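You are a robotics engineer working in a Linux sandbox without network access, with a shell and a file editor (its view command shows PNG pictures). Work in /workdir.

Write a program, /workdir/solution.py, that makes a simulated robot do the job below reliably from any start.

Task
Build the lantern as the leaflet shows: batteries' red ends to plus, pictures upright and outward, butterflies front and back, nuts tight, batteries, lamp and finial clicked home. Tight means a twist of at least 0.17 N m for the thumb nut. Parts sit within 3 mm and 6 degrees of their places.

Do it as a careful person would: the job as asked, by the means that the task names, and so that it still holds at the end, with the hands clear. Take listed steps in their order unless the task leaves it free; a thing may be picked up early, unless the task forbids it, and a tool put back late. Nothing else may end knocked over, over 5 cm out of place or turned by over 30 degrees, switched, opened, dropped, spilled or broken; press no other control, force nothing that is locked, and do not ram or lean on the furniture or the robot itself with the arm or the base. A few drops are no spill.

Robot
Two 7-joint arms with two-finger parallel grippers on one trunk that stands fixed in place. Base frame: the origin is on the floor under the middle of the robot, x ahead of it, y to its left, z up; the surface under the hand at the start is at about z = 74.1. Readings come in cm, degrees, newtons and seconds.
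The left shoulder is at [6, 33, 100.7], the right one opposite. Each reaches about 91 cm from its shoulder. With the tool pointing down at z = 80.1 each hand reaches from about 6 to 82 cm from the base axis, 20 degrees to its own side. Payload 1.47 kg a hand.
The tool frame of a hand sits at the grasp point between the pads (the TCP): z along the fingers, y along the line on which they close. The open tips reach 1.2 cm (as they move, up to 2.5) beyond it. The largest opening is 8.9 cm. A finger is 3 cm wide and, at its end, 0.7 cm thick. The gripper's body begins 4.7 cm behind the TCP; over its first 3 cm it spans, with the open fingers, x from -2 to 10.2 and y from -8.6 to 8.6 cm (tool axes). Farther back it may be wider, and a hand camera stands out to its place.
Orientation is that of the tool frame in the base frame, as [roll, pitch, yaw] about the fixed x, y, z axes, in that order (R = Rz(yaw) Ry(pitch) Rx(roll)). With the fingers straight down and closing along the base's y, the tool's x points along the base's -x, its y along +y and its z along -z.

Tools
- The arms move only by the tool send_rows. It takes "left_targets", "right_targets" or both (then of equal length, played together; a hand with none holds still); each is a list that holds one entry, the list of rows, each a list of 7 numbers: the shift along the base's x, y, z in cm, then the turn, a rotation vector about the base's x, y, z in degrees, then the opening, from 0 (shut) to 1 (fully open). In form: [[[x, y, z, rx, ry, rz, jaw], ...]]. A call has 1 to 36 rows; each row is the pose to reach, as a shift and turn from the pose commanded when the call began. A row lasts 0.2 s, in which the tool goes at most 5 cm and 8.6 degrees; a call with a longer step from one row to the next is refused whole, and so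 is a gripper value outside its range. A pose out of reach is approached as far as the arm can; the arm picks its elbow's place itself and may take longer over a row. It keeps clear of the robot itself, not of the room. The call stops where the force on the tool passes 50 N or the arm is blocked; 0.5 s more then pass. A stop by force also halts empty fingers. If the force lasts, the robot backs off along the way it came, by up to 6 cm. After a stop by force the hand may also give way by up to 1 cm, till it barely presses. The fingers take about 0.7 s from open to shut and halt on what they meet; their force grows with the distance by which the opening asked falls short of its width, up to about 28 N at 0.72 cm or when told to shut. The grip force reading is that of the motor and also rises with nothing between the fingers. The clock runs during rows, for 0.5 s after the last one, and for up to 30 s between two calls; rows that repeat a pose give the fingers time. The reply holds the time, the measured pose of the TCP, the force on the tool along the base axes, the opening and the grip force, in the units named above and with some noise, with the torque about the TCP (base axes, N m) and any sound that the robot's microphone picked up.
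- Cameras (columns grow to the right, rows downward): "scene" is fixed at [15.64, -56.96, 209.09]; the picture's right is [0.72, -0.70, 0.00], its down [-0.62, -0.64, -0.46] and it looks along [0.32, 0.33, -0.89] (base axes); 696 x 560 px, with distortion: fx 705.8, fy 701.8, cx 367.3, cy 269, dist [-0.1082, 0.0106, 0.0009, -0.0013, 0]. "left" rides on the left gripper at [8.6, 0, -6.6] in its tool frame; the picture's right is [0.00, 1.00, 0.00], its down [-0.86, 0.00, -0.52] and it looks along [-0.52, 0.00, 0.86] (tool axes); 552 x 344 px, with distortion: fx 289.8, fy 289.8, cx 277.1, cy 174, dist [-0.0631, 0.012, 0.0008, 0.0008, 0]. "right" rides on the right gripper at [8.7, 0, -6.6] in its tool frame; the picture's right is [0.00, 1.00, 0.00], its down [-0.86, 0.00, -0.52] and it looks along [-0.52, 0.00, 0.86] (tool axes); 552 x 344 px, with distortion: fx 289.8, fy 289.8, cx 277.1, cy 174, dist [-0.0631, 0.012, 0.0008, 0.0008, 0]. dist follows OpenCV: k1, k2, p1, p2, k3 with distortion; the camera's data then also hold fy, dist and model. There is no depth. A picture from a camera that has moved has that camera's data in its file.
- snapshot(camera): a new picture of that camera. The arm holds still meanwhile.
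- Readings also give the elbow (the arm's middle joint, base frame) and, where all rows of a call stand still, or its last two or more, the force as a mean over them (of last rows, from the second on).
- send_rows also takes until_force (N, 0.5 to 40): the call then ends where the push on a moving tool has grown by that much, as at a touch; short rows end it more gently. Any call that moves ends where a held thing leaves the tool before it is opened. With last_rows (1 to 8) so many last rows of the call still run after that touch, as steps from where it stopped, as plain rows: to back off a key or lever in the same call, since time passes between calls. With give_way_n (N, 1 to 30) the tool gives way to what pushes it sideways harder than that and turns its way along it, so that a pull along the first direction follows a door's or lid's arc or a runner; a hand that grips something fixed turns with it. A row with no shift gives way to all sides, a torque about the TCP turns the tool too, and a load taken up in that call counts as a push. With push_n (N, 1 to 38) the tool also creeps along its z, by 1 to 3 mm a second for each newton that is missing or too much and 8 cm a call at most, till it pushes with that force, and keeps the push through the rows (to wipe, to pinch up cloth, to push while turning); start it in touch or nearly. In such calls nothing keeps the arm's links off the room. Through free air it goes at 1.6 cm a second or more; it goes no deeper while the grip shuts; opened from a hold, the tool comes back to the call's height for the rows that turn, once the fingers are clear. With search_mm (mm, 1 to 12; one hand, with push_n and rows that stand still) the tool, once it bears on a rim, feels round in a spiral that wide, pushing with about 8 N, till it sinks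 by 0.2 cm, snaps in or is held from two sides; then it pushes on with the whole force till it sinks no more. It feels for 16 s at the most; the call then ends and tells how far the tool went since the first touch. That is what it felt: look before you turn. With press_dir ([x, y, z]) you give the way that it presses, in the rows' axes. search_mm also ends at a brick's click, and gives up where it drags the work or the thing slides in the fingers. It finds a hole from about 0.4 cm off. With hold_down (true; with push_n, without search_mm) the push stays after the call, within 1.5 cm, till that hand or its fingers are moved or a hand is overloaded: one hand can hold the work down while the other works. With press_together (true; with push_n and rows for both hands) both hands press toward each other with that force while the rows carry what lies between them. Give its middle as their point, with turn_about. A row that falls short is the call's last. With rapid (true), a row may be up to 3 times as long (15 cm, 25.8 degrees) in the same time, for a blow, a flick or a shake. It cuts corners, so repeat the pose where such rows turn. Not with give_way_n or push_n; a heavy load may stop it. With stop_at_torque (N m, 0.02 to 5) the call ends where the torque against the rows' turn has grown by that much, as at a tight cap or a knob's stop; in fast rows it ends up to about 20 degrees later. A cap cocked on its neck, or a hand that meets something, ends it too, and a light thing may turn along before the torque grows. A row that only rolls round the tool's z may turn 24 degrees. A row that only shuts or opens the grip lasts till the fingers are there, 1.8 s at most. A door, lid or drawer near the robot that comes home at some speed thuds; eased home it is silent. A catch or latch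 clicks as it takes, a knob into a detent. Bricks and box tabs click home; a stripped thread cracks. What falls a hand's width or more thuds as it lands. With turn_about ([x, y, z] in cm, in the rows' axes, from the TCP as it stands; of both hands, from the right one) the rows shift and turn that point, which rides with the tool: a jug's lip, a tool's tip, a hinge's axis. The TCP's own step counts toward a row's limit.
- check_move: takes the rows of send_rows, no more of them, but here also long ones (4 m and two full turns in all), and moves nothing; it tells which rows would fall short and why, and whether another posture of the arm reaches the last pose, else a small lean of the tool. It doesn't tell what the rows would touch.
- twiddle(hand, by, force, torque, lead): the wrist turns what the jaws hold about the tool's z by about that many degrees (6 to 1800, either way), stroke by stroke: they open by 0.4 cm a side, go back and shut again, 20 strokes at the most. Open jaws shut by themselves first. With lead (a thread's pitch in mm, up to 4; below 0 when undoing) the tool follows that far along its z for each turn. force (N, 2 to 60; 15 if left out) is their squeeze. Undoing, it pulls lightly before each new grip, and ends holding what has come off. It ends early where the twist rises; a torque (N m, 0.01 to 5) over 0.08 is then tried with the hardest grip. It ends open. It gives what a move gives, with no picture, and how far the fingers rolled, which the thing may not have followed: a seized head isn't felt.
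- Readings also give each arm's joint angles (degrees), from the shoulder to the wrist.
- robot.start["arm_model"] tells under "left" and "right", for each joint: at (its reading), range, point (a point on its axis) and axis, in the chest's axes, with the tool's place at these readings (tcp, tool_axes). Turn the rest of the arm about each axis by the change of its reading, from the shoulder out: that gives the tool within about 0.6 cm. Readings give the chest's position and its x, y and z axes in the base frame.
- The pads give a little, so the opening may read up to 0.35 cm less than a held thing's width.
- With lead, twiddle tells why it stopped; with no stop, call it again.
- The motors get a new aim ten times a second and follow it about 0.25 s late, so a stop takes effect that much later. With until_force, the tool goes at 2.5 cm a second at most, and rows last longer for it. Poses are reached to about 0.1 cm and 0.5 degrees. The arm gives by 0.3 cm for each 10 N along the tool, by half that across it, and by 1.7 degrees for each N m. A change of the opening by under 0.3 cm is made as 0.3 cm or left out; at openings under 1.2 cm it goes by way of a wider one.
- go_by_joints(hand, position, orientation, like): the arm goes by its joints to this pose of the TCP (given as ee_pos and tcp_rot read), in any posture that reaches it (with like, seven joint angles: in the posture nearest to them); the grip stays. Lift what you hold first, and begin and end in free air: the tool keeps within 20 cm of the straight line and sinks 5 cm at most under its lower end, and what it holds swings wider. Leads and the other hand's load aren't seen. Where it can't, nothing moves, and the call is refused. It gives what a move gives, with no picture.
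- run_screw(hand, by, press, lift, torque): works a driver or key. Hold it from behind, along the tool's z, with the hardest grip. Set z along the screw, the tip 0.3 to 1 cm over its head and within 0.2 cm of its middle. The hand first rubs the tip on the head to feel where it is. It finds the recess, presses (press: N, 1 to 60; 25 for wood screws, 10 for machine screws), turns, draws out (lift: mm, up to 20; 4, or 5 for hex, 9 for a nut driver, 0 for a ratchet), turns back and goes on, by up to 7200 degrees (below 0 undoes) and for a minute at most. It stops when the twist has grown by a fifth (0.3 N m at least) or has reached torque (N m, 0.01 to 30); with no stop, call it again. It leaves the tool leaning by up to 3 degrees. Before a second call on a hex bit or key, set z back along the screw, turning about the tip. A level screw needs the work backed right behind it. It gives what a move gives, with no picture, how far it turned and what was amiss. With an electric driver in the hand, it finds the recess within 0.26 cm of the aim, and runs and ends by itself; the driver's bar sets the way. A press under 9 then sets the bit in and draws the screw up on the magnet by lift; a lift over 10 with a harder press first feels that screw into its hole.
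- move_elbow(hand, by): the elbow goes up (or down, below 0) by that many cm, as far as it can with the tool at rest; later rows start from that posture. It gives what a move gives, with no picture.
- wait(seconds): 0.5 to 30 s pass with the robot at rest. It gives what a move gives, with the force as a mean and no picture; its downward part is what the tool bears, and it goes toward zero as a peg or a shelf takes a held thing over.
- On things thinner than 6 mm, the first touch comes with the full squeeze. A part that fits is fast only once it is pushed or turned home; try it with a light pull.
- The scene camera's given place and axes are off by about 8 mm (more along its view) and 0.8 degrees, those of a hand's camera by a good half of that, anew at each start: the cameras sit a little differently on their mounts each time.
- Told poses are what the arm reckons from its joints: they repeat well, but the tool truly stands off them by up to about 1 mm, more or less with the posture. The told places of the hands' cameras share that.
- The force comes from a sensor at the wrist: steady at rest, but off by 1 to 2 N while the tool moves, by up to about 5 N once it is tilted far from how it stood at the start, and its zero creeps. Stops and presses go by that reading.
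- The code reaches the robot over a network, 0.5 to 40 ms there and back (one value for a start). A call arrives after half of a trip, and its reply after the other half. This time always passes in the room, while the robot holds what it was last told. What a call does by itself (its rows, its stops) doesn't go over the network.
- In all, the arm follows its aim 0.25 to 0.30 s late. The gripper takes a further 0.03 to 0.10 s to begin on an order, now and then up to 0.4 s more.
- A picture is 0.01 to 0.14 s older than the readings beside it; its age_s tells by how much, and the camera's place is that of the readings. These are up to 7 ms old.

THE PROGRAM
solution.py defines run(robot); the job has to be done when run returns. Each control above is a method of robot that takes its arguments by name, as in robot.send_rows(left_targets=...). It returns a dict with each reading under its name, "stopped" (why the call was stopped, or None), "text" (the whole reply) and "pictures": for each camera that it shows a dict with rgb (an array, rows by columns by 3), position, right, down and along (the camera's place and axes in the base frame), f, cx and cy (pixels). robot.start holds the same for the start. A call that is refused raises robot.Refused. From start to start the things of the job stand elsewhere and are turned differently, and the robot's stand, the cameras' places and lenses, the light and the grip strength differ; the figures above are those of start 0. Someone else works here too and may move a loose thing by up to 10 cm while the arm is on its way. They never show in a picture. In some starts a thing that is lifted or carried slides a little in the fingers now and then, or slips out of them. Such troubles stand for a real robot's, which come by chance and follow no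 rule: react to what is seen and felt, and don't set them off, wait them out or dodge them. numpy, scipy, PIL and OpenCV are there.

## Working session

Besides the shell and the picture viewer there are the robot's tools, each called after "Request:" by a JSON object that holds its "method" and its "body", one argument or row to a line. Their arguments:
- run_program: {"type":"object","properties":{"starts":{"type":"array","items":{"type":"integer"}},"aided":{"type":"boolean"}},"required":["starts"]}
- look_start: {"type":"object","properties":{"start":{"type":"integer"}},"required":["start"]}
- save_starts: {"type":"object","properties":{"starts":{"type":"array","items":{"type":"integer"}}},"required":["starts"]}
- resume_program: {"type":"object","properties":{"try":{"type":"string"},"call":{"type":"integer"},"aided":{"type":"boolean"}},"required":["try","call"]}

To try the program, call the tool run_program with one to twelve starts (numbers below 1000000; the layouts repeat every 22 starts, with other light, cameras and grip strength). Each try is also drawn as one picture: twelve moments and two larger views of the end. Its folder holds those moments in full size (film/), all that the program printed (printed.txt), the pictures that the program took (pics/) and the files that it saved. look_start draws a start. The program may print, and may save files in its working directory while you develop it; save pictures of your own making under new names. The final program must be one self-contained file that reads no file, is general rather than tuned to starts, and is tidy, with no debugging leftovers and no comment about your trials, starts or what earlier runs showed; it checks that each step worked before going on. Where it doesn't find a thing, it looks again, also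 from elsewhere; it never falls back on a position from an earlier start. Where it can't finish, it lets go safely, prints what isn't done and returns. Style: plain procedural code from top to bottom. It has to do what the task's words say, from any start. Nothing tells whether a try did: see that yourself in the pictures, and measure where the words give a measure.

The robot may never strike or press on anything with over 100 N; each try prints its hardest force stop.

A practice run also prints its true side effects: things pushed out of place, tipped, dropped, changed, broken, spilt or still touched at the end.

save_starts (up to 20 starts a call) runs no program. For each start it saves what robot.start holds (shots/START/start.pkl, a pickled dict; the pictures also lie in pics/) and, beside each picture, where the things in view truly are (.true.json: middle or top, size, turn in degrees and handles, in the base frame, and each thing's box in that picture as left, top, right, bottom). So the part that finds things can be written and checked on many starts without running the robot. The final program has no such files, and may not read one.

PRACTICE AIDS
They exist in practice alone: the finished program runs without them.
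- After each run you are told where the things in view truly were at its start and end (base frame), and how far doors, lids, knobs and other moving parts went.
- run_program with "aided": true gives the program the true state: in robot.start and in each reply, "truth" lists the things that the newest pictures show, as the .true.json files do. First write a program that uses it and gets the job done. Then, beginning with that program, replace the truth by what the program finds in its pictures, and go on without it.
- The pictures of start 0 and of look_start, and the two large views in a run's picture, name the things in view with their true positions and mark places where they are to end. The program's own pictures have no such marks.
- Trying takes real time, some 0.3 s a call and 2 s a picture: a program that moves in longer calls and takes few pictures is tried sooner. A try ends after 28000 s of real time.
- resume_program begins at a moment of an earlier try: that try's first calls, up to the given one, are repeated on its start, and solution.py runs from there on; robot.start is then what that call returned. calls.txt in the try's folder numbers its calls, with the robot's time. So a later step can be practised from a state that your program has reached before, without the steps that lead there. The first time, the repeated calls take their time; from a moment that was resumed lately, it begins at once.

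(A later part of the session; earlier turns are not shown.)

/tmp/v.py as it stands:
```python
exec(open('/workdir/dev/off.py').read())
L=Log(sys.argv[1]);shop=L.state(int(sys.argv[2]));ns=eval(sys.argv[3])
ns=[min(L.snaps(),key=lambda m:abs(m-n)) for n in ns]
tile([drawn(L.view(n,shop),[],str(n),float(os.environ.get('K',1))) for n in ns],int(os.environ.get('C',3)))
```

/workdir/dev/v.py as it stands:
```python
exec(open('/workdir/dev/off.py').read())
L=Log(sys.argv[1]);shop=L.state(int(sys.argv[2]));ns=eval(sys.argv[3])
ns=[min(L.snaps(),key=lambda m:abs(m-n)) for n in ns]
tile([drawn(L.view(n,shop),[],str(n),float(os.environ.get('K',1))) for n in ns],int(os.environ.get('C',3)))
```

Request:
{"method": "run_program", "body": {
  "starts": [99,101,102,103,104,105,106,107,108,109,110,111],
  "aided": true
}}

```text
start 99: the program ran to its end; ended at 1591 s after 698 calls; force stops 0; side effects: none; picture: runs/028_start99/film.png
truly, at the start (base frame, cm): lantern base middle [58.6, -5.8, 80.4], turned -96.0 degrees; amber shade middle [57.0, -28.8, 76.6], turned -102.0 degrees; grooved post middle [49.4, 12.9, 78.6], turned -100.0 degrees; grooved post middle [58.2, 20.1, 78.6], turned -100.0 degrees; grooved post middle [67.6, 23.0, 78.6], turned -69.0 degrees; grooved post middle [55.8, 28.2, 78.6], turned -81.0 degrees; butterfly panel middle [70.6, 4.2, 79.0], turned -102.0 degrees; tulip panel middle [72.8, 14.6, 79.0], turned -102.0 degrees; butterfly panel middle [79.3, 13.2, 79.0], turned -102.0 degrees; tulip panel middle [77.0, 2.8, 79.0], turned -102.0 degrees; top frame middle [73.8, -15.0, 74.5], turned -83.0 degrees; lantern roof middle [67.4, -39.9, 76.6], turned -82.0 degrees; battery middle [76.8, 30.7, 74.7], turned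 -138.0 degrees; battery middle [62.9, 20.4, 74.7], turned -92.0 degrees; lamp unit middle [38.1, -8.7, 76.4], turned -110.0 degrees; thumb nut middle [54.8, -23.7, 74.7], turned 138.0 degrees
truly, at the end (base frame, cm): lantern base middle [31.5, 10.0, 80.4], turned -137.0 degrees; amber shade middle [31.6, 10.0, 80.7], turned -103.0 degrees; grooved post middle [25.0, 10.3, 80.0], turned -47.0 degrees; grooved post middle [31.8, 16.5, 80.0], turned 42.0 degrees; grooved post middle [31.3, 3.5, 80.0], turned 44.0 degrees; grooved post middle [38.0, 9.7, 80.0], turned -47.0 degrees; butterfly panel middle [28.4, 13.4, 80.2], turned -137.0 degrees; tulip panel middle [28.2, 6.7, 80.2], turned -47.0 degrees; butterfly panel middle [34.8, 6.6, 80.2], turned 43.0 degrees; tulip panel middle [34.9, 13.2, 80.2], turned 133.0 degrees; top frame middle [31.6, 10.0, 85.1], turned -48.0 degrees; lantern roof middle [31.5, 10.1, 87.6], turned 142.0 degrees; lamp unit middle [31.5, 10.0, 78.2], turned -137.0 degrees; thumb nut middle [31.8, 16.5, 86.3], turned -16.0 degrees; thumb nut middle [31.3, 3.5, 86.3], turned -68.0 degrees; thumb nut middle [25.0, 10.2, 86.3], turned -164.0 degrees
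Trying again, as the hand was stopped on its way across.
The lantern is built.

start 101: the program ran to its end; ended at 1913 s after 779 calls; force stops 0; side effects: none; picture: runs/028_start101/film.png
truly, at the start (base frame, cm): lantern base middle [61.1, -5.6, 80.7], turned 1.0 degrees; amber shade middle [50.0, -8.7, 76.9], turned -44.0 degrees; grooved post middle [66.0, 14.4, 78.9], turned -82.0 degrees; grooved post middle [53.1, 13.2, 78.9], turned -123.0 degrees; grooved post middle [61.7, 15.8, 78.9], turned -57.0 degrees; grooved post middle [53.1, 22.7, 78.9], turned -54.0 degrees; butterfly panel middle [72.0, -4.6, 79.2], turned -89.0 degrees; tulip panel middle [71.8, 6.0, 79.2], turned -89.0 degrees; butterfly panel middle [78.4, 6.1, 79.2], turned -89.0 degrees; tulip panel middle [78.6, -4.5, 79.2], turned -89.0 degrees; top frame middle [76.3, -20.4, 74.8], turned -77.0 degrees; lantern roof middle [79.7, -35.2, 76.8], turned -86.0 degrees; battery middle [66.3, 21.9, 75.0], turned 21.0 degrees; battery middle [56.6, -21.7, 75.0], turned 146.0 degrees; lamp unit middle [44.2, 4.9, 76.7], turned 161.0 degrees; thumb nut middle [48.8, -22.1, 75.0], turned 144.0 degrees
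truly, at the end (base frame, cm): lantern base middle [38.1, -13.8, 80.7], turned -1.0 degrees; grooved post middle [33.6, -9.1, 80.3], turned -91.0 degrees; grooved post middle [42.7, -9.2, 80.3], turned -90.0 degrees; butterfly panel middle [38.1, -9.1, 80.4], turned 180.0 degrees; top frame middle [38.1, -13.7, 85.4], turned -90.0 degrees; lantern roof middle [38.2, -13.7, 87.8], turned -88.0 degrees; thumb nut middle [33.5, -9.1, 86.6], turned -155.0 degrees; thumb nut middle [33.4, -18.3, 86.6], turned -75.0 degrees; thumb nut middle [42.6, -18.4, 86.6], turned 111.0 degrees; thumb nut middle [42.7, -9.2, 86.6], turned 25.0 degrees; crystal finial middle [38.2, -13.7, 91.1], turned 111.0 degrees; resin pen middle [55.3, 41.2, 76.1], turned -87.0 degrees; resin pen middle [55.7, 36.3, 76.1], turned -87.0 degrees; resin pen middle [55.2, 46.0, 76.1], turned -87.0 degrees; pen rest middle [55.8, 41.2, 75.2], turned -87.0 degrees; wax pot middle [52.9, 54.8, 75.3], turned -84.0 degrees
Trying again, as the nut was not seen in its place.
Trying again, as the nut was not seen in its place.
Trying again, as the nut was not seen in its place.
The lantern is built.

start 102: the program ran to its end; ended at 390 s after 272 calls; force stops 0; side effects: none; picture: runs/028_start102/film.png
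truly, at the start (base frame, cm): lantern base middle [52.7, -3.2, 79.5], turned 104.0 degrees; amber shade middle [63.3, -38.6, 75.7], turned 136.0 degrees; grooved post middle [53.6, 20.6, 77.7], turned -79.0 degrees; grooved post middle [51.8, 28.4, 77.7], turned -119.0 degrees; grooved post middle [64.4, 26.2, 77.7], turned -56.0 degrees; grooved post middle [60.1, 29.6, 77.7], turned -81.0 degrees; butterfly panel middle [71.3, 5.3, 78.0], turned -76.0 degrees; tulip panel middle [68.7, 15.5, 78.0], turned -76.0 degrees; butterfly panel middle [75.1, 17.2, 78.0], turned -76.0 degrees; tulip panel middle [77.7, 6.9, 78.0], turned -76.0 degrees; top frame middle [69.6, -12.9, 73.6], turned -100.0 degrees; lantern roof middle [76.1, -41.3, 75.6], turned 108.0 degrees; battery middle [49.8, -17.5, 73.8], turned 35.0 degrees; battery middle [62.7, 35.6, 73.8], turned -116.0 degrees; lamp unit middle [36.1, -21.7, 75.5], turned -135.0 degrees; thumb nut middle [66.6, -24.8, 73.8], turned -88.0 degrees
truly, at the end (base frame, cm): lantern base middle [52.7, -3.1, 79.5], turned 104.0 degrees; amber shade middle [63.3, -38.6, 75.7], turned 136.0 degrees; grooved post middle [53.6, 20.6, 77.7], turned -79.0 degrees; grooved post middle [51.8, 28.4, 77.7], turned -119.0 degrees; grooved post middle [64.4, 26.2, 77.7], turned -56.0 degrees; grooved post middle [60.1, 29.6, 77.7], turned -81.0 degrees; butterfly panel middle [71.3, 5.3, 78.0], turned -76.0 degrees; tulip panel middle [68.7, 15.5, 78.0], turned -76.0 degrees; butterfly panel middle [75.1, 17.2, 78.0], turned -76.0 degrees; tulip panel middle [77.7, 6.9, 78.0], turned -76.0 degrees; top frame middle [69.6, -12.9, 73.6], turned -100.0 degrees; lantern roof middle [76.1, -41.3, 75.6], turned 108.0 degrees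; battery middle [54.1, -2.8, 76.0], turned 104.0 degrees; battery middle [51.3, -3.5, 76.0], turned 105.0 degrees; lamp unit middle [36.1, -21.7, 75.5], turned -135.0 degrees; thumb nut middle [66.6, -24.8, 73.8], turned -88.0 degrees
Trying again, as the lamp was not seen in its place.
Giving up, as the lamp was not found. Not built in: lamp, shade, post, post, post, post, butterfly, tulip, butterfly, tulip, frame, nut, nut, nut, nut, roof, finial.

start 103: the program ran to its end; ended at 1430 s after 609 calls; force stops 0; side effects: none; picture: runs/028_start103/film.png
truly, at the start (base frame, cm): lantern base middle [59.2, 1.1, 81.3], turned -97.0 degrees; amber shade middle [47.0, 3.0, 77.5], turned 99.0 degrees; grooved post middle [43.9, 21.5, 79.5], turned -106.0 degrees; grooved post middle [49.2, 30.3, 79.5], turned -64.0 degrees; grooved post middle [56.5, 31.8, 79.5], turned -127.0 degrees; grooved post middle [57.6, 23.3, 79.5], turned -96.0 degrees; butterfly panel middle [70.9, 6.1, 79.8], turned -93.0 degrees; tulip panel middle [71.5, 16.7, 79.8], turned -93.0 degrees; butterfly panel middle [78.1, 16.3, 79.8], turned -93.0 degrees; tulip panel middle [77.5, 5.7, 79.8], turned -93.0 degrees; top frame middle [71.4, -17.7, 75.4], turned -2.0 degrees; lantern roof middle [70.2, -30.5, 77.4], turned -68.0 degrees; battery middle [76.3, 29.9, 75.6], turned 154.0 degrees; battery middle [65.5, 17.2, 75.6], turned 150.0 degrees; lamp unit middle [41.4, -12.6, 77.3], turned 127.0 degrees; thumb nut middle [57.4, -11.5, 75.6], turned -82.0 degrees
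truly, at the end (base frame, cm): lantern base middle [33.5, -0.9, 81.3], turned -102.0 degrees; amber shade middle [33.6, -0.9, 81.6], turned 103.0 degrees; grooved post middle [30.0, 4.5, 80.9], turned -12.0 degrees; grooved post middle [28.1, -4.5, 80.9], turned -12.0 degrees; grooved post middle [39.0, 2.6, 80.9], turned 78.0 degrees; grooved post middle [37.1, -6.3, 80.9], turned -102.0 degrees; butterfly panel middle [29.0, 0.0, 81.0], turned -102.0 degrees; tulip panel middle [32.6, -5.5, 81.0], turned -11.0 degrees; butterfly panel middle [38.2, -1.9, 81.0], turned 78.0 degrees; tulip panel middle [34.5, 3.6, 81.0], turned 168.0 degrees; top frame middle [33.6, -0.9, 86.0], turned 78.0 degrees; lantern roof middle [33.6, -0.9, 88.4], turned -139.0 degrees; thumb nut middle [28.1, -4.5, 87.2], turned -10.0 degrees; thumb nut middle [37.1, -6.4, 87.2], turned -174.0 degrees; thumb nut middle [30.0, 4.5, 87.2], turned 107.0 degrees; crystal finial middle [33.6, -0.9, 91.7], turned 70.0 degrees
The lantern is built.

start 104: the program ran to its end; ended at 1589 s after 712 calls; force stops 0; side effects: none; picture: runs/028_start104/film.png
truly, at the start (base frame, cm): lantern base middle [59.0, -13.6, 79.4], turned -90.0 degrees; amber shade middle [38.4, -36.5, 75.6], turned 103.0 degrees; grooved post middle [58.0, 12.1, 77.6], turned -122.0 degrees; grooved post middle [50.3, 10.4, 77.6], turned -110.0 degrees; grooved post middle [52.6, 18.4, 77.6], turned -79.0 degrees; grooved post middle [72.9, 23.7, 77.6], turned -56.0 degrees; butterfly panel middle [69.1, -4.3, 78.0], turned -89.0 degrees; tulip panel middle [68.9, 6.3, 78.0], turned -89.0 degrees; butterfly panel middle [75.5, 6.4, 78.0], turned -89.0 degrees; tulip panel middle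 [75.7, -4.2, 78.0], turned -89.0 degrees; top frame middle [70.6, -27.8, 73.5], turned -87.0 degrees; lantern roof middle [70.2, -52.2, 75.6], turned -17.0 degrees; battery middle [73.1, 15.8, 73.7], turned -34.0 degrees; battery middle [81.8, 14.1, 73.7], turned 22.0 degrees; lamp unit middle [41.2, -5.8, 75.4], turned -4.0 degrees; thumb nut middle [53.4, -29.5, 73.7], turned -62.0 degrees
truly, at the end (base frame, cm): lantern base middle [33.8, 11.9, 79.4], turned -90.0 degrees; grooved post middle [38.4, 7.3, 79.0], turned -89.0 degrees; grooved post middle [29.2, 16.5, 79.0], turned 90.0 degrees; grooved post middle [29.2, 7.3, 79.0], turned 180.0 degrees; grooved post middle [38.5, 16.5, 79.0], turned 0.0 degrees; tulip panel middle [33.8, 7.2, 79.2], turned 0.0 degrees; tulip panel middle [33.8, 16.6, 79.2], turned 180.0 degrees; top frame middle [33.8, 11.9, 84.1], turned -90.0 degrees; lantern roof middle [33.9, 11.9, 86.5], turned -106.0 degrees; thumb nut middle [29.2, 16.5, 85.3], turned -66.0 degrees; thumb nut middle [38.4, 16.5, 85.3], turned 53.0 degrees; thumb nut middle [29.2, 7.3, 85.3], turned 121.0 degrees; thumb nut middle [38.4, 7.3, 85.3], turned 6.0 degrees; crystal finial middle [33.9, 11.9, 89.9], turned 16.0 degrees; resin pen middle [57.0, 39.8, 74.9], turned -87.0 degrees; resin pen middle [56.8, 44.8, 74.9], turned -87.0 degrees
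Trying again, as the nut was not seen between the fingers.
The lantern is built.

start 105: the program ran to its end; ended at 1659 s after 713 calls; force stops 0; side effects: none; picture: runs/028_start105/film.png
truly, at the start (base frame, cm): lantern base middle [59.2, -0.8, 80.8], turned -111.0 degrees; amber shade middle [53.7, -46.9, 77.0], turned 55.0 degrees; grooved post middle [62.9, 18.3, 79.0], turned -82.0 degrees; grooved post middle [54.2, 24.6, 79.0], turned -65.0 degrees; grooved post middle [57.5, 19.5, 79.0], turned -69.0 degrees; grooved post middle [66.4, 30.2, 79.0], turned -61.0 degrees; butterfly panel middle [72.2, 2.3, 79.3], turned -101.0 degrees; tulip panel middle [74.2, 12.7, 79.3], turned -101.0 degrees; butterfly panel middle [80.7, 11.5, 79.3], turned -101.0 degrees; tulip panel middle [78.7, 1.1, 79.3], turned -101.0 degrees; top frame middle [73.0, -19.5, 74.9], turned -97.0 degrees; lantern roof middle [68.7, -35.4, 76.9], turned -58.0 degrees; battery middle [40.3, -3.9, 75.1], turned 101.0 degrees; battery middle [71.4, -8.9, 75.1], turned -14.0 degrees; lamp unit middle [44.8, -30.7, 76.8], turned 98.0 degrees; thumb nut middle [54.5, -18.2, 75.1], turned 64.0 degrees
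truly, at the end (base frame, cm): lantern base middle [44.1, 10.3, 80.8], turned -99.0 degrees; amber shade middle [44.1, 10.3, 81.1], turned -130.0 degrees; grooved post middle [47.9, 5.1, 80.4], turned 82.0 degrees; grooved post middle [40.2, 15.6, 80.4], turned 171.0 degrees; grooved post middle [38.8, 6.5, 80.4], turned 81.0 degrees; grooved post middle [49.3, 14.2, 80.4], turned 81.0 degrees; butterfly panel middle [39.4, 11.0, 80.5], turned -99.0 degrees; tulip panel middle [43.3, 5.6, 80.5], turned -9.0 degrees; butterfly panel middle [48.7, 9.6, 80.5], turned 81.0 degrees; tulip panel middle [44.8, 14.9, 80.5], turned 171.0 degrees; top frame middle [44.0, 10.4, 85.5], turned 171.0 degrees; lamp unit middle [44.1, 10.3, 78.6], turned -99.0 degrees; resin pen middle [66.3, 42.9, 76.3], turned -97.0 degrees; resin pen middle [66.9, 47.6, 76.3], turned -97.0 degrees; pen rest middle [67.2, 47.7, 75.3], turned -97.0 degrees
Trying again, as the hand was stopped on its way across.
Trying again, as the hand was stopped on its way up.
Trying again, as the frame was not seen between the fingers.
Trying again, as the hand was stopped on its way up.
The lantern is built.

start 106: the program ran to its end; ended at 1597 s after 661 calls; force stops 0; side effects: none; picture: runs/028_start106/film.png
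truly, at the start (base frame, cm): lantern base middle [49.7, 1.3, 80.5], turned 84.0 degrees; amber shade middle [47.7, -18.3, 76.7], turned 0.0 degrees; grooved post middle [59.6, 22.2, 78.7], turned -134.0 degrees; grooved post middle [44.6, 16.3, 78.7], turned -61.0 degrees; grooved post middle [65.9, 24.6, 78.7], turned -98.0 degrees; grooved post middle [70.3, 32.0, 78.7], turned -116.0 degrees; butterfly panel middle [67.0, 4.3, 79.0], turned -82.0 degrees; tulip panel middle [65.5, 14.8, 79.0], turned -82.0 degrees; butterfly panel middle [72.1, 15.7, 79.0], turned -82.0 degrees; tulip panel middle [73.5, 5.2, 79.0], turned -82.0 degrees; top frame middle [64.9, -15.7, 74.6], turned 173.0 degrees; lantern roof middle [67.8, -43.0, 76.6], turned -51.0 degrees; battery middle [65.0, -4.8, 74.8], turned 17.0 degrees; battery middle [59.9, 15.5, 74.8], turned -61.0 degrees; lamp unit middle [40.0, -19.5, 76.5], turned -12.0 degrees; thumb nut middle [48.0, -9.1, 74.8], turned -80.0 degrees
truly, at the end (base frame, cm): lantern base middle [50.0, 1.3, 80.5], turned 84.0 degrees; amber shade middle [50.1, 1.3, 80.8], turned 114.0 degrees; grooved post middle [55.1, 5.4, 80.1], turned -96.0 degrees; grooved post middle [54.1, -3.8, 80.1], turned -96.0 degrees; grooved post middle [45.9, 6.3, 80.1], turned 85.0 degrees; grooved post middle [45.0, -2.9, 80.1], turned -96.0 degrees; butterfly panel middle [54.7, 0.8, 80.2], turned 84.0 degrees; tulip panel middle [50.6, 6.0, 80.2], turned 175.0 degrees; butterfly panel middle [45.4, 1.7, 80.2], turned -95.0 degrees; tulip panel middle [49.6, -3.4, 80.2], turned -5.0 degrees; top frame middle [50.1, 1.2, 85.2], turned -6.0 degrees; lantern roof middle [50.1, 1.3, 87.6], turned 32.0 degrees; lamp unit middle [50.0,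 1.3, 78.3], turned 84.0 degrees; thumb nut middle [45.0, -2.8, 86.4], turned 150.0 degrees; thumb nut middle [45.9, 6.3, 86.4], turned 63.0 degrees; thumb nut middle [54.1, -3.8, 86.4], turned 153.0 degrees
Trying again, as the hand was stopped on its way up.
Trying again, as the roof slipped out.
The lantern is built.

start 107: the program ran to its end; ended at 1449 s after 614 calls; force stops 0; side effects: none; picture: runs/028_start107/film.png
truly, at the start (base frame, cm): lantern base middle [52.7, -3.9, 80.7], turned 92.0 degrees; amber shade middle [47.8, -17.9, 76.9], turned -50.0 degrees; grooved post middle [66.1, 11.1, 78.9], turned -85.0 degrees; grooved post middle [51.1, 21.3, 78.9], turned -104.0 degrees; grooved post middle [59.9, 27.0, 78.9], turned -94.0 degrees; grooved post middle [67.3, 35.9, 78.9], turned -54.0 degrees; butterfly panel middle [71.7, 5.5, 79.2], turned -96.0 degrees; tulip panel middle [72.7, 16.1, 79.2], turned -96.0 degrees; butterfly panel middle [79.3, 15.4, 79.2], turned -96.0 degrees; tulip panel middle [78.3, 4.9, 79.2], turned -96.0 degrees; top frame middle [69.6, -18.1, 74.8], turned -93.0 degrees; lantern roof middle [57.5, -42.6, 76.8], turned 62.0 degrees; battery middle [71.0, -7.2, 75.0], turned 3.0 degrees; battery middle [66.1, 22.9, 75.0], turned -6.0 degrees; lamp unit middle [37.6, 6.3, 76.7], turned 88.0 degrees; thumb nut middle [54.6, -18.4, 75.0], turned -96.0 degrees
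truly, at the end (base frame, cm): lantern base middle [40.0, -8.1, 80.7], turned 90.0 degrees; amber shade middle [40.0, -8.0, 81.0], turned -152.0 degrees; grooved post middle [35.5, -3.4, 80.3], turned -90.0 degrees; grooved post middle [44.6, -12.7, 80.3], turned 90.0 degrees; grooved post middle [44.7, -3.5, 80.3], turned -1.0 degrees; grooved post middle [35.4, -12.6, 80.3], turned -180.0 degrees; butterfly panel middle [44.7, -8.1, 80.4], turned 90.0 degrees; tulip panel middle [40.1, -3.3, 80.4], turned 180.0 degrees; butterfly panel middle [35.4, -8.0, 80.4], turned -91.0 degrees; tulip panel middle [40.1, -12.8, 80.4], turned -1.0 degrees; top frame middle [40.1, -8.0, 85.4], turned -90.0 degrees; lantern roof middle [40.1, -8.0, 87.8], turned 152.0 degrees; lamp unit middle [40.0, -8.1, 78.5], turned 90.0 degrees; thumb nut middle [35.5, -3.4, 86.6], turned -134.0 degrees; thumb nut middle [44.6, -12.7, 86.6], turned 101.0 degrees; thumb nut middle [44.7, -3.5, 86.6], turned -87.0 degrees
The lantern is built.

start 108: the program ran to its end; ended at 1422 s after 563 calls; force stops 0; side effects: none; picture: runs/028_start108/film.png
truly, at the start (base frame, cm): lantern base middle [55.2, -8.8, 80.3], turned 9.0 degrees; amber shade middle [63.0, -34.0, 76.5], turned -90.0 degrees; grooved post middle [61.8, 18.5, 78.5], turned -104.0 degrees; grooved post middle [55.5, 16.9, 78.5], turned -110.0 degrees; grooved post middle [58.4, 23.8, 78.5], turned -122.0 degrees; grooved post middle [70.3, 16.0, 78.5], turned -115.0 degrees; butterfly panel middle [70.3, -3.6, 78.8], turned -87.0 degrees; tulip panel middle [69.7, 7.0, 78.8], turned -87.0 degrees; butterfly panel middle [76.3, 7.4, 78.8], turned -87.0 degrees; tulip panel middle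 [76.9, -3.2, 78.8], turned -87.0 degrees; top frame middle [73.4, -21.8, 74.4], turned -97.0 degrees; lantern roof middle [62.1, -44.5, 76.4], turned -120.0 degrees; battery middle [75.0, 30.7, 74.6], turned -120.0 degrees; battery middle [48.6, 11.3, 74.6], turned -154.0 degrees; lamp unit middle [54.3, -31.7, 76.3], turned 159.0 degrees; thumb nut middle [51.5, -23.3, 74.6], turned -84.0 degrees
truly, at the end (base frame, cm): lantern base middle [55.3, -8.9, 80.3], turned 2.0 degrees; amber shade middle [55.3, -8.8, 80.6], turned 119.0 degrees; grooved post middle [59.8, -4.1, 79.9], turned 92.0 degrees; grooved post middle [50.9, -13.6, 79.9], turned 2.0 degrees; grooved post middle [60.1, -13.3, 79.9], turned 2.0 degrees; grooved post middle [50.6, -4.3, 79.9], turned 92.0 degrees; butterfly panel middle [55.5, -13.6, 80.0], turned 2.0 degrees; tulip panel middle [60.1, -8.7, 80.0], turned 91.0 degrees; butterfly panel middle [55.3, -4.2, 80.0], turned -179.0 degrees; tulip panel middle [50.7, -9.0, 80.0], turned -89.0 degrees; top frame middle [55.4, -8.8, 85.0], turned 2.0 degrees; lantern roof middle [55.5, -8.8, 87.4], turned -104.0 degrees; lamp unit middle [55.3, -8.9, 78.1], turned -178.0 degrees; thumb nut middle [60.0, -13.3, 86.2], turned -5.0 degrees; thumb nut middle [50.9, -13.6, 86.2], turned -150.0 degrees; thumb nut middle [59.8, -4.1, 86.2], turned 71.0 degrees
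The lantern is built.

start 109: the program ran to its end; ended at 1538 s after 666 calls; force stops 0; side effects: none; picture: runs/028_start109/film.png
truly, at the start (base frame, cm): lantern base middle [60.0, -3.3, 80.3], turned 92.0 degrees; amber shade middle [38.3, -26.3, 76.5], turned 39.0 degrees; grooved post middle [60.5, 20.3, 78.5], turned -89.0 degrees; grooved post middle [49.9, 25.7, 78.5], turned -60.0 degrees; grooved post middle [60.8, 28.0, 78.5], turned -74.0 degrees; grooved post middle [63.2, 33.5, 78.5], turned -91.0 degrees; butterfly panel middle [70.6, 14.8, 78.9], turned -119.0 degrees; tulip panel middle [75.7, 24.1, 78.9], turned -119.0 degrees; butterfly panel middle [81.5, 21.0, 78.9], turned -119.0 degrees; tulip panel middle [76.4, 11.7, 78.9], turned -119.0 degrees; top frame middle [74.6, -16.1, 74.4], turned -92.0 degrees; lantern roof middle [72.4, -35.6, 76.5], turned -129.0 degrees; battery middle [43.6, -11.7, 74.6], turned -171.0 degrees; battery middle [76.6, 35.6, 74.6], turned 148.0 degrees; lamp unit middle [43.7, 0.6, 76.3], turned -156.0 degrees; thumb nut middle [55.3, -22.6, 74.6], turned -146.0 degrees
truly, at the end (base frame, cm): lantern base middle [39.5, 16.7, 80.3], turned 88.0 degrees; amber shade middle [39.5, 16.6, 80.6], turned 10.0 degrees; grooved post middle [44.3, 21.1, 79.9], turned 89.0 degrees; grooved post middle [35.0, 21.4, 79.9], turned -92.0 degrees; butterfly panel middle [34.8, 16.8, 80.1], turned -92.0 degrees; tulip panel middle [39.6, 21.4, 80.1], turned 178.0 degrees; top frame middle [39.4, 16.7, 85.0], turned -2.0 degrees; lamp unit middle [39.5, 16.7, 78.1], turned 88.0 degrees; thumb nut middle [44.2, 21.1, 86.2], turned 105.0 degrees; thumb nut middle [35.0, 21.4, 86.2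], turned -9.0 degrees; resin pen middle [62.2, 45.4, 75.8], turned -92.0 degrees; resin pen middle [62.4, 50.2, 75.8], turned -92.0 degrees; pen rest middle [62.7, 50.3, 74.8], turned -92.0 degrees
The lantern is built.

start 110: the program ran to its end; ended at 1448 s after 623 calls; force stops 0; side effects: none; picture: runs/028_start110/film.png
truly, at the start (base frame, cm): lantern base middle [39.8, -11.0, 80.6], turned -8.0 degrees; amber shade middle [60.8, -4.4, 76.7], turned 40.0 degrees; grooved post middle [47.6, 11.7, 78.7], turned -132.0 degrees; grooved post middle [43.9, 1.9, 78.7], turned -79.0 degrees; grooved post middle [68.8, 16.2, 78.7], turned -118.0 degrees; grooved post middle [59.8, 9.3, 78.7], turned -66.0 degrees; butterfly panel middle [70.5, -13.4, 79.1], turned -82.0 degrees; tulip panel middle [69.0, -2.9, 79.1], turned -82.0 degrees; butterfly panel middle [75.6, -2.0, 79.1], turned -82.0 degrees; tulip panel middle [77.1, -12.5, 79.1], turned -82.0 degrees; top frame middle [74.0, -27.2, 74.6], turned -81.0 degrees; lantern roof middle [58.8, -53.4, 76.7], turned -139.0 degrees; battery middle [83.4, 9.9, 74.8], turned 63.0 degrees; battery middle [58.1, -16.0, 74.8], turned 137.0 degrees; lamp unit middle [71.3, -40.6, 76.5], turned 99.0 degrees; thumb nut middle [51.4, -29.4, 74.8], turned -73.0 degrees
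truly, at the end (base frame, cm): lantern base middle [39.9, -11.1, 80.6], turned -10.0 degrees; amber shade middle [39.9, -11.2, 80.9], turned -135.0 degrees; grooved post middle [43.6, -16.5, 80.1], turned -101.0 degrees; grooved post middle [34.6, -14.8, 80.1], turned -10.0 degrees; grooved post middle [36.2, -5.8, 80.1], turned -10.0 degrees; grooved post middle [45.2, -7.4, 80.1], turned -99.0 degrees; butterfly panel middle [40.8, -6.6, 80.3], turned 170.0 degrees; tulip panel middle [35.3, -10.3, 80.3], turned -100.0 degrees; top frame middle [39.9, -11.2, 85.2], turned 170.0 degrees; lantern roof middle [39.9, -11.1, 87.7], turned -150.0 degrees; lamp unit middle [39.9, -11.1, 78.4], turned 170.0 degrees; thumb nut middle [34.5, -14.8, 86.4], turned -73.0 degrees; thumb nut middle [45.2, -7.4, 86.4], turned 69.0 degrees; thumb nut middle [43.6, -16.5, 86.4], turned 28.0 degrees; thumb nut middle [36.1, -5.8, 86.4], turned 62.0 degrees; crystal finial middle [39.9, -11.1, 91.0], turned 173.0 degrees
Trying again, as the arm could not swing across.
The lantern is built.

start 111: the program ran to its end; ended at 1445 s after 616 calls; force stops 0; side effects: none; picture: runs/028_start111/film.png
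truly, at the start (base frame, cm): lantern base middle [51.6, -2.2, 80.9], turned 155.0 degrees; amber shade middle [64.3, 4.5, 77.1], turned 171.0 degrees; grooved post middle [49.6, 10.3, 79.1], turned -86.0 degrees; grooved post middle [53.5, 29.6, 79.1], turned -78.0 degrees; grooved post middle [48.7, 23.6, 79.1], turned -64.0 degrees; grooved post middle [57.9, 32.7, 79.1], turned -42.0 degrees; butterfly panel middle [72.6, 14.6, 79.5], turned -62.0 degrees; tulip panel middle [67.7, 24.0, 79.5], turned -62.0 degrees; butterfly panel middle [73.6, 27.1, 79.5], turned -62.0 degrees; tulip panel middle [78.5, 17.7, 79.5], turned -62.0 degrees; top frame middle [81.8, -16.3, 75.0], turned -85.0 degrees; lantern roof middle [78.2, -37.1, 77.0], turned -120.0 degrees; battery middle [42.0, 26.3, 75.2], turned 115.0 degrees; battery middle [49.5, 16.0, 75.2], turned -73.0 degrees; lamp unit middle [54.8, -23.4, 76.9], turned 0.0 degrees; thumb nut middle [67.8, -14.5, 75.2], turned -157.0 degrees
truly, at the end (base frame, cm): lantern base middle [39.7, -0.4, 80.9], turned 176.0 degrees; amber shade middle [39.7, -0.4, 81.2], turned 81.0 degrees; grooved post middle [44.6, 3.9, 80.5], turned -93.0 degrees; grooved post middle [34.8, -4.8, 80.5], turned 86.0 degrees; grooved post middle [35.4, 4.5, 80.5], turned 86.0 degrees; grooved post middle [44.0, -5.3, 80.5], turned -4.0 degrees; butterfly panel middle [40.1, 4.3, 80.7], turned 176.0 degrees; tulip panel middle [35.0, -0.1, 80.7], turned -94.0 degrees; butterfly panel middle [39.4, -5.1, 80.7], turned -3.0 degrees; tulip panel middle [44.3, -0.6, 80.7], turned 86.0 degrees; top frame middle [39.7, -0.4, 85.6], turned 176.0 degrees; lantern roof middle [39.7, -0.4, 88.0], turned 56.0 degrees; lamp unit middle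 [39.7, -0.4, 78.7], turned 176.0 degrees; thumb nut middle [34.8, -4.7, 86.8], turned -120.0 degrees; thumb nut middle [35.4, 4.5, 86.8], turned -175.0 degrees; thumb nut middle [44.6, 3.9, 86.8], turned -70.0 degrees
The lantern is built.
```

```bash
cd /workdir; grep -E "^#" runs/028_start102/trace.txt | grep -v " lantern " | grep -v -E "pushed|load" | cut -c1-150 | head -40; for s in 101 104 105; do grep -E "^#" runs/028_start$s/trace.txt | grep -v " lantern " | grep -B2 -A5 "not seen" | cut -c1-120 | head -30; done
```

```text
#63 t87 found [('but', 0.37), ('tul', 0.34), ('tul', 0.32)] 22.0
#77 t134 === STEP 0.0 battery cpu 39.87
#77 t134 take battery left 3.11 tilt 0.06 0.0 1.4 [49.67 -17.51 73.73]
#84 t141 near battery 0.9 0.69 [0.02 0.01 -0.0 0.0 -0.0 -0.23]
#97 t157 touch battery 0.43
#97 t157 in battery 0.43
#101 t162 seated battery 0.78 [0.09 -0.04 0.11 0.61 0.16 -0.35]
#101 t162 === STEP 1.0 battery cpu 40.39
#101 t162 take battery left 5.21 tilt 0.08 0.0 1.4 [62.71 35.72 73.73]
#108 t170 near battery 0.96 0.77 [-0.02 -0.02 0.0 -0.0 0.0 -0.12]
#127 t194 touch battery 0.59
#127 t194 in battery 0.59
#133 t202 seated battery 0.88 [-0.02 0.01 0.4 0.36 0.09 0.04]
#139 t214 pressed battery 0.12
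#141 t215 seated battery 0.93 [-0.04 0.0 0.28 -0.25 -0.06 0.27]
#141 t215 === STEP 2.0 lamp cpu 41.2
#141 t215 take lamp right 2.6 tilt 0.19 0.0 2.4 [36.11 -21.72 73.04]
#145 t228 TROUBLE the lamp was not seen in its place
#264 t370 candidate lamp 1.0 [36.05 -21.69 72.97] 0.21 0.34
#270 t386 confirm lamp [36.04 -21.69 73.02] 0.3 0.27
#270 t386 GIVING UP line 1485, in persist
#272 t390 END cpu 72.98
#455 t794 === STEP 14.0 nut cpu 56.85
#455 t794 take nut left 4.6 tilt 0.02 0.0 2.24 [55.2 36.9 74.27]
#459 t804 TROUBLE the nut was not seen in its place
#471 t834 candidate nut 0.0 [57.97 36.42 75.41] 90.02 0.42
#477 t852 confirm nut [57.41 36.66 74.71] 82.99 0.37
#477 t852 candidate nut 1.0 [59.41 41.78 75.07] 74.9 0.58
#481 t874 confirm nut [59.33 41.7 75.08] 68.3 0.49
#481 t874 candidate nut 1.0 [57.42 36.57 75.25] 83.64 0.52
--
#548 t1264 === STEP 16.0 nut cpu 94.34
#548 t1264 take nut left 13.54 tilt 13.31 55.0 2.24 [59.33 41.7 75.16]
#552 t1286 TROUBLE the nut was not seen in its place
#564 t1315 candidate nut 1.0 [56.52 41.4 75.18] 65.94 0.49
#568 t1337 confirm nut [57.18 41.45 75.14] 68.83 0.45
#568 t1337 candidate nut 1.0 [67.36 35.74 88.39] 102.22 0.49
#568 t1337 candidate nut 1.0 [59.85 36.2 76.03] 79.62 0.49
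#568 t1337 take nut left 13.71 tilt 14.0 55.0 2.24 [57.18 41.45 75.16]
#571 t1354 TROUBLE the nut was not seen in its place
#583 t1383 candidate nut 1.0 [58.05 42.92 75.8] 110.07 0.59
#587 t1408 confirm nut [58.29 42.95 75.6] 111.32 0.56
#587 t1408 candidate nut 1.0 [59.12 38.11 75.51] 98.19 0.54
#587 t1408 candidate nut 1.0 [66.3 35.38 89.05] 104.97 0.44
#587 t1408 drag nut left 0.0 [58.36 42.29 78.91] [-3.78 -3.78 0.0]
#442 t625 take nut right 3.98 tilt 0.03 0.0 2.24 [53.38 -29.46 72.97]
#448 t633 near nut 0.98 0.06 [0.11 -0.03 -0.0 0.0 0.0 -0.0]
#448 t633 TROUBLE the nut was not seen between the fingers
#462 t665 gone finial
#462 t665 candidate nut 0.0 [55.0 -23.95 72.92] 0.01 0.97
#468 t678 confirm nut [54.97 -23.94 72.91] 0.03 0.93
#468 t678 take nut right 3.5 tilt 0.03 0.0 2.24 [54.97 -23.94 72.97]
#473 t688 near nut 0.97 0.76 [-0.02 -0.02 -0.0 -0.0 -0.0 0.0]
#443 t668 take frame right 2.71 tilt 0.12 0.0 3.2 [73.1 -19.57 74.36]
#449 t678 near frame 0.95 0.01 [-0.0 0.08 0.0 -0.0 0.0 0.45]
#449 t678 TROUBLE the frame was not seen between the fingers
#461 t714 candidate frame 0.0 [66.11 -21.67 74.31] 0.16 0.88
#467 t726 confirm frame [66.08 -21.68 74.38] 0.05 0.89
#467 t726 take frame right 2.3 tilt 0.05 0.0 3.2 [66.08 -21.68 74.35]
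#472 t730 near frame 0.95 0.96 [-0.05 -0.02 0.0 -0.0 0.0 -0.05]
#486 t748 load frame 0.78 [-0.02 -0.01 0.02 0.06 -0.16 -0.03]
```

```bash
cd /workdir; python dev/v.py 028_start102 2 "[8,30,145,153,155,268]"; cp view/s.png view/s1.png; python dev/v.py 028_start101 13 "[459,477,481,552,587,595]"; grep -E "^#" runs/028_start101/trace.txt | grep -v " lantern " | grep -A16 "drag nut" | cut -c1-120; grep found runs/028*/trace.txt | cut -c1-150 | grep -v GIV
```

```text
#587 t1408 drag nut left 0.0 [58.36 42.29 78.91] [-3.78 -3.78 0.0]
#598 t1450 candidate nut 0.0 [56.94 35.83 75.39] 90.13 0.58
#604 t1469 confirm nut [57.07 35.73 76.18] 73.67 0.23
#604 t1469 candidate nut 1.0 [48.32 36.67 89.34] 95.57 0.71
#611 t1495 confirm nut [47.63 36.63 89.35] 104.79 0.09
#611 t1495 candidate nut 1.0 [65.87 36.72 89.01] 100.54 0.68
#617 t1505 confirm nut [64.52 37.95 89.09] 86.56 0.13
#617 t1505 candidate nut 1.0 [48.71 35.18 86.47] 84.56 0.51
#623 t1516 confirm nut [48.5 36.51 86.93] 83.8 0.06
#649 t1544 candidate nut 0.0 [48.82 -22.04 74.24] 0.02 0.65
#656 t1573 confirm nut [48.82 -22.07 74.27] 0.04 0.85
#656 t1573 take nut right 7.15 tilt 9.97 10.0 2.24 [48.82 -22.07 74.27]
#663 t1597 near nut 0.93 0.77 [-0.04 0.0 -0.01 -0.0 -0.0 -0.0]
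#673 t1611 load nut 0.86 [0.0 -0.01 0.02 -0.06 -0.06 0.0]
#676 t1615 set down 0.01
#694 t1642 confirm nut [42.13 2.01 74.22] 0.2 0.95
#694 t1642 take nut right 3.55 tilt 0.2 0.0 2.24 [42.13 2.01 74.27]
runs/028_start101/trace.txt:#37 t49 found [('but', 0.36), ('nut', 0.25)] 22.0
runs/028_start102/trace.txt:#63 t87 found [('but', 0.37), ('tul', 0.34), ('tul', 0.32)] 22.0
runs/028_start102/trace.txt:    raise LookupError(f"the {step['kind']} was not found")
runs/028_start102/trace.txt:LookupError: the lamp was not found
runs/028_start103/trace.txt:#37 t52 found [('bas', 0.4), ('tul', 0.35)] 22.0
runs/028_start104/trace.txt:#38 t49 found [('but', 0.35), ('but', 0.32), ('tul', 0.24), ('tul', 0.24)] 22.0
runs/028_start105/trace.txt:#37 t50 found [('but', 0.36), ('but', 0.36), ('tul', 0.4)] 22.0
runs/028_start106/trace.txt:#37 t48 found [('but', 0.36), ('but', 0.32), ('tul', 0.36), ('tul', 0.32)] 22.0
runs/028_start107/trace.txt:#37 t48 found [('but', 0.36), ('but', 0.35), ('tul', 0.35)] 22.0
runs/028_start108/trace.txt:#37 t50 found [('bas', 0.35), ('but', 0.38), ('tul', 0.37)] 22.0
runs/028_start109/trace.txt:#37 t50 found [('tul', 0.38)] 22.0
runs/028_start110/trace.txt:#38 t52 found [('but', 0.35), ('but', 0.33), ('tul', 0.32), ('tul', 0.32), ('rac', 0.38)] 22.0
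runs/028_start110/trace.txt:#449 t788 REFUSED go_by_joints it found no way there; nothing moved
runs/028_start110/trace.txt:#449 t788 REFUSED go_by_joints it found no way there; nothing moved
runs/028_start111/trace.txt:#37 t52 found [('but', 0.37)] 22.0
runs/028_start99/trace.txt:#37 t48 found [('but', 0.37)] 22.0
```

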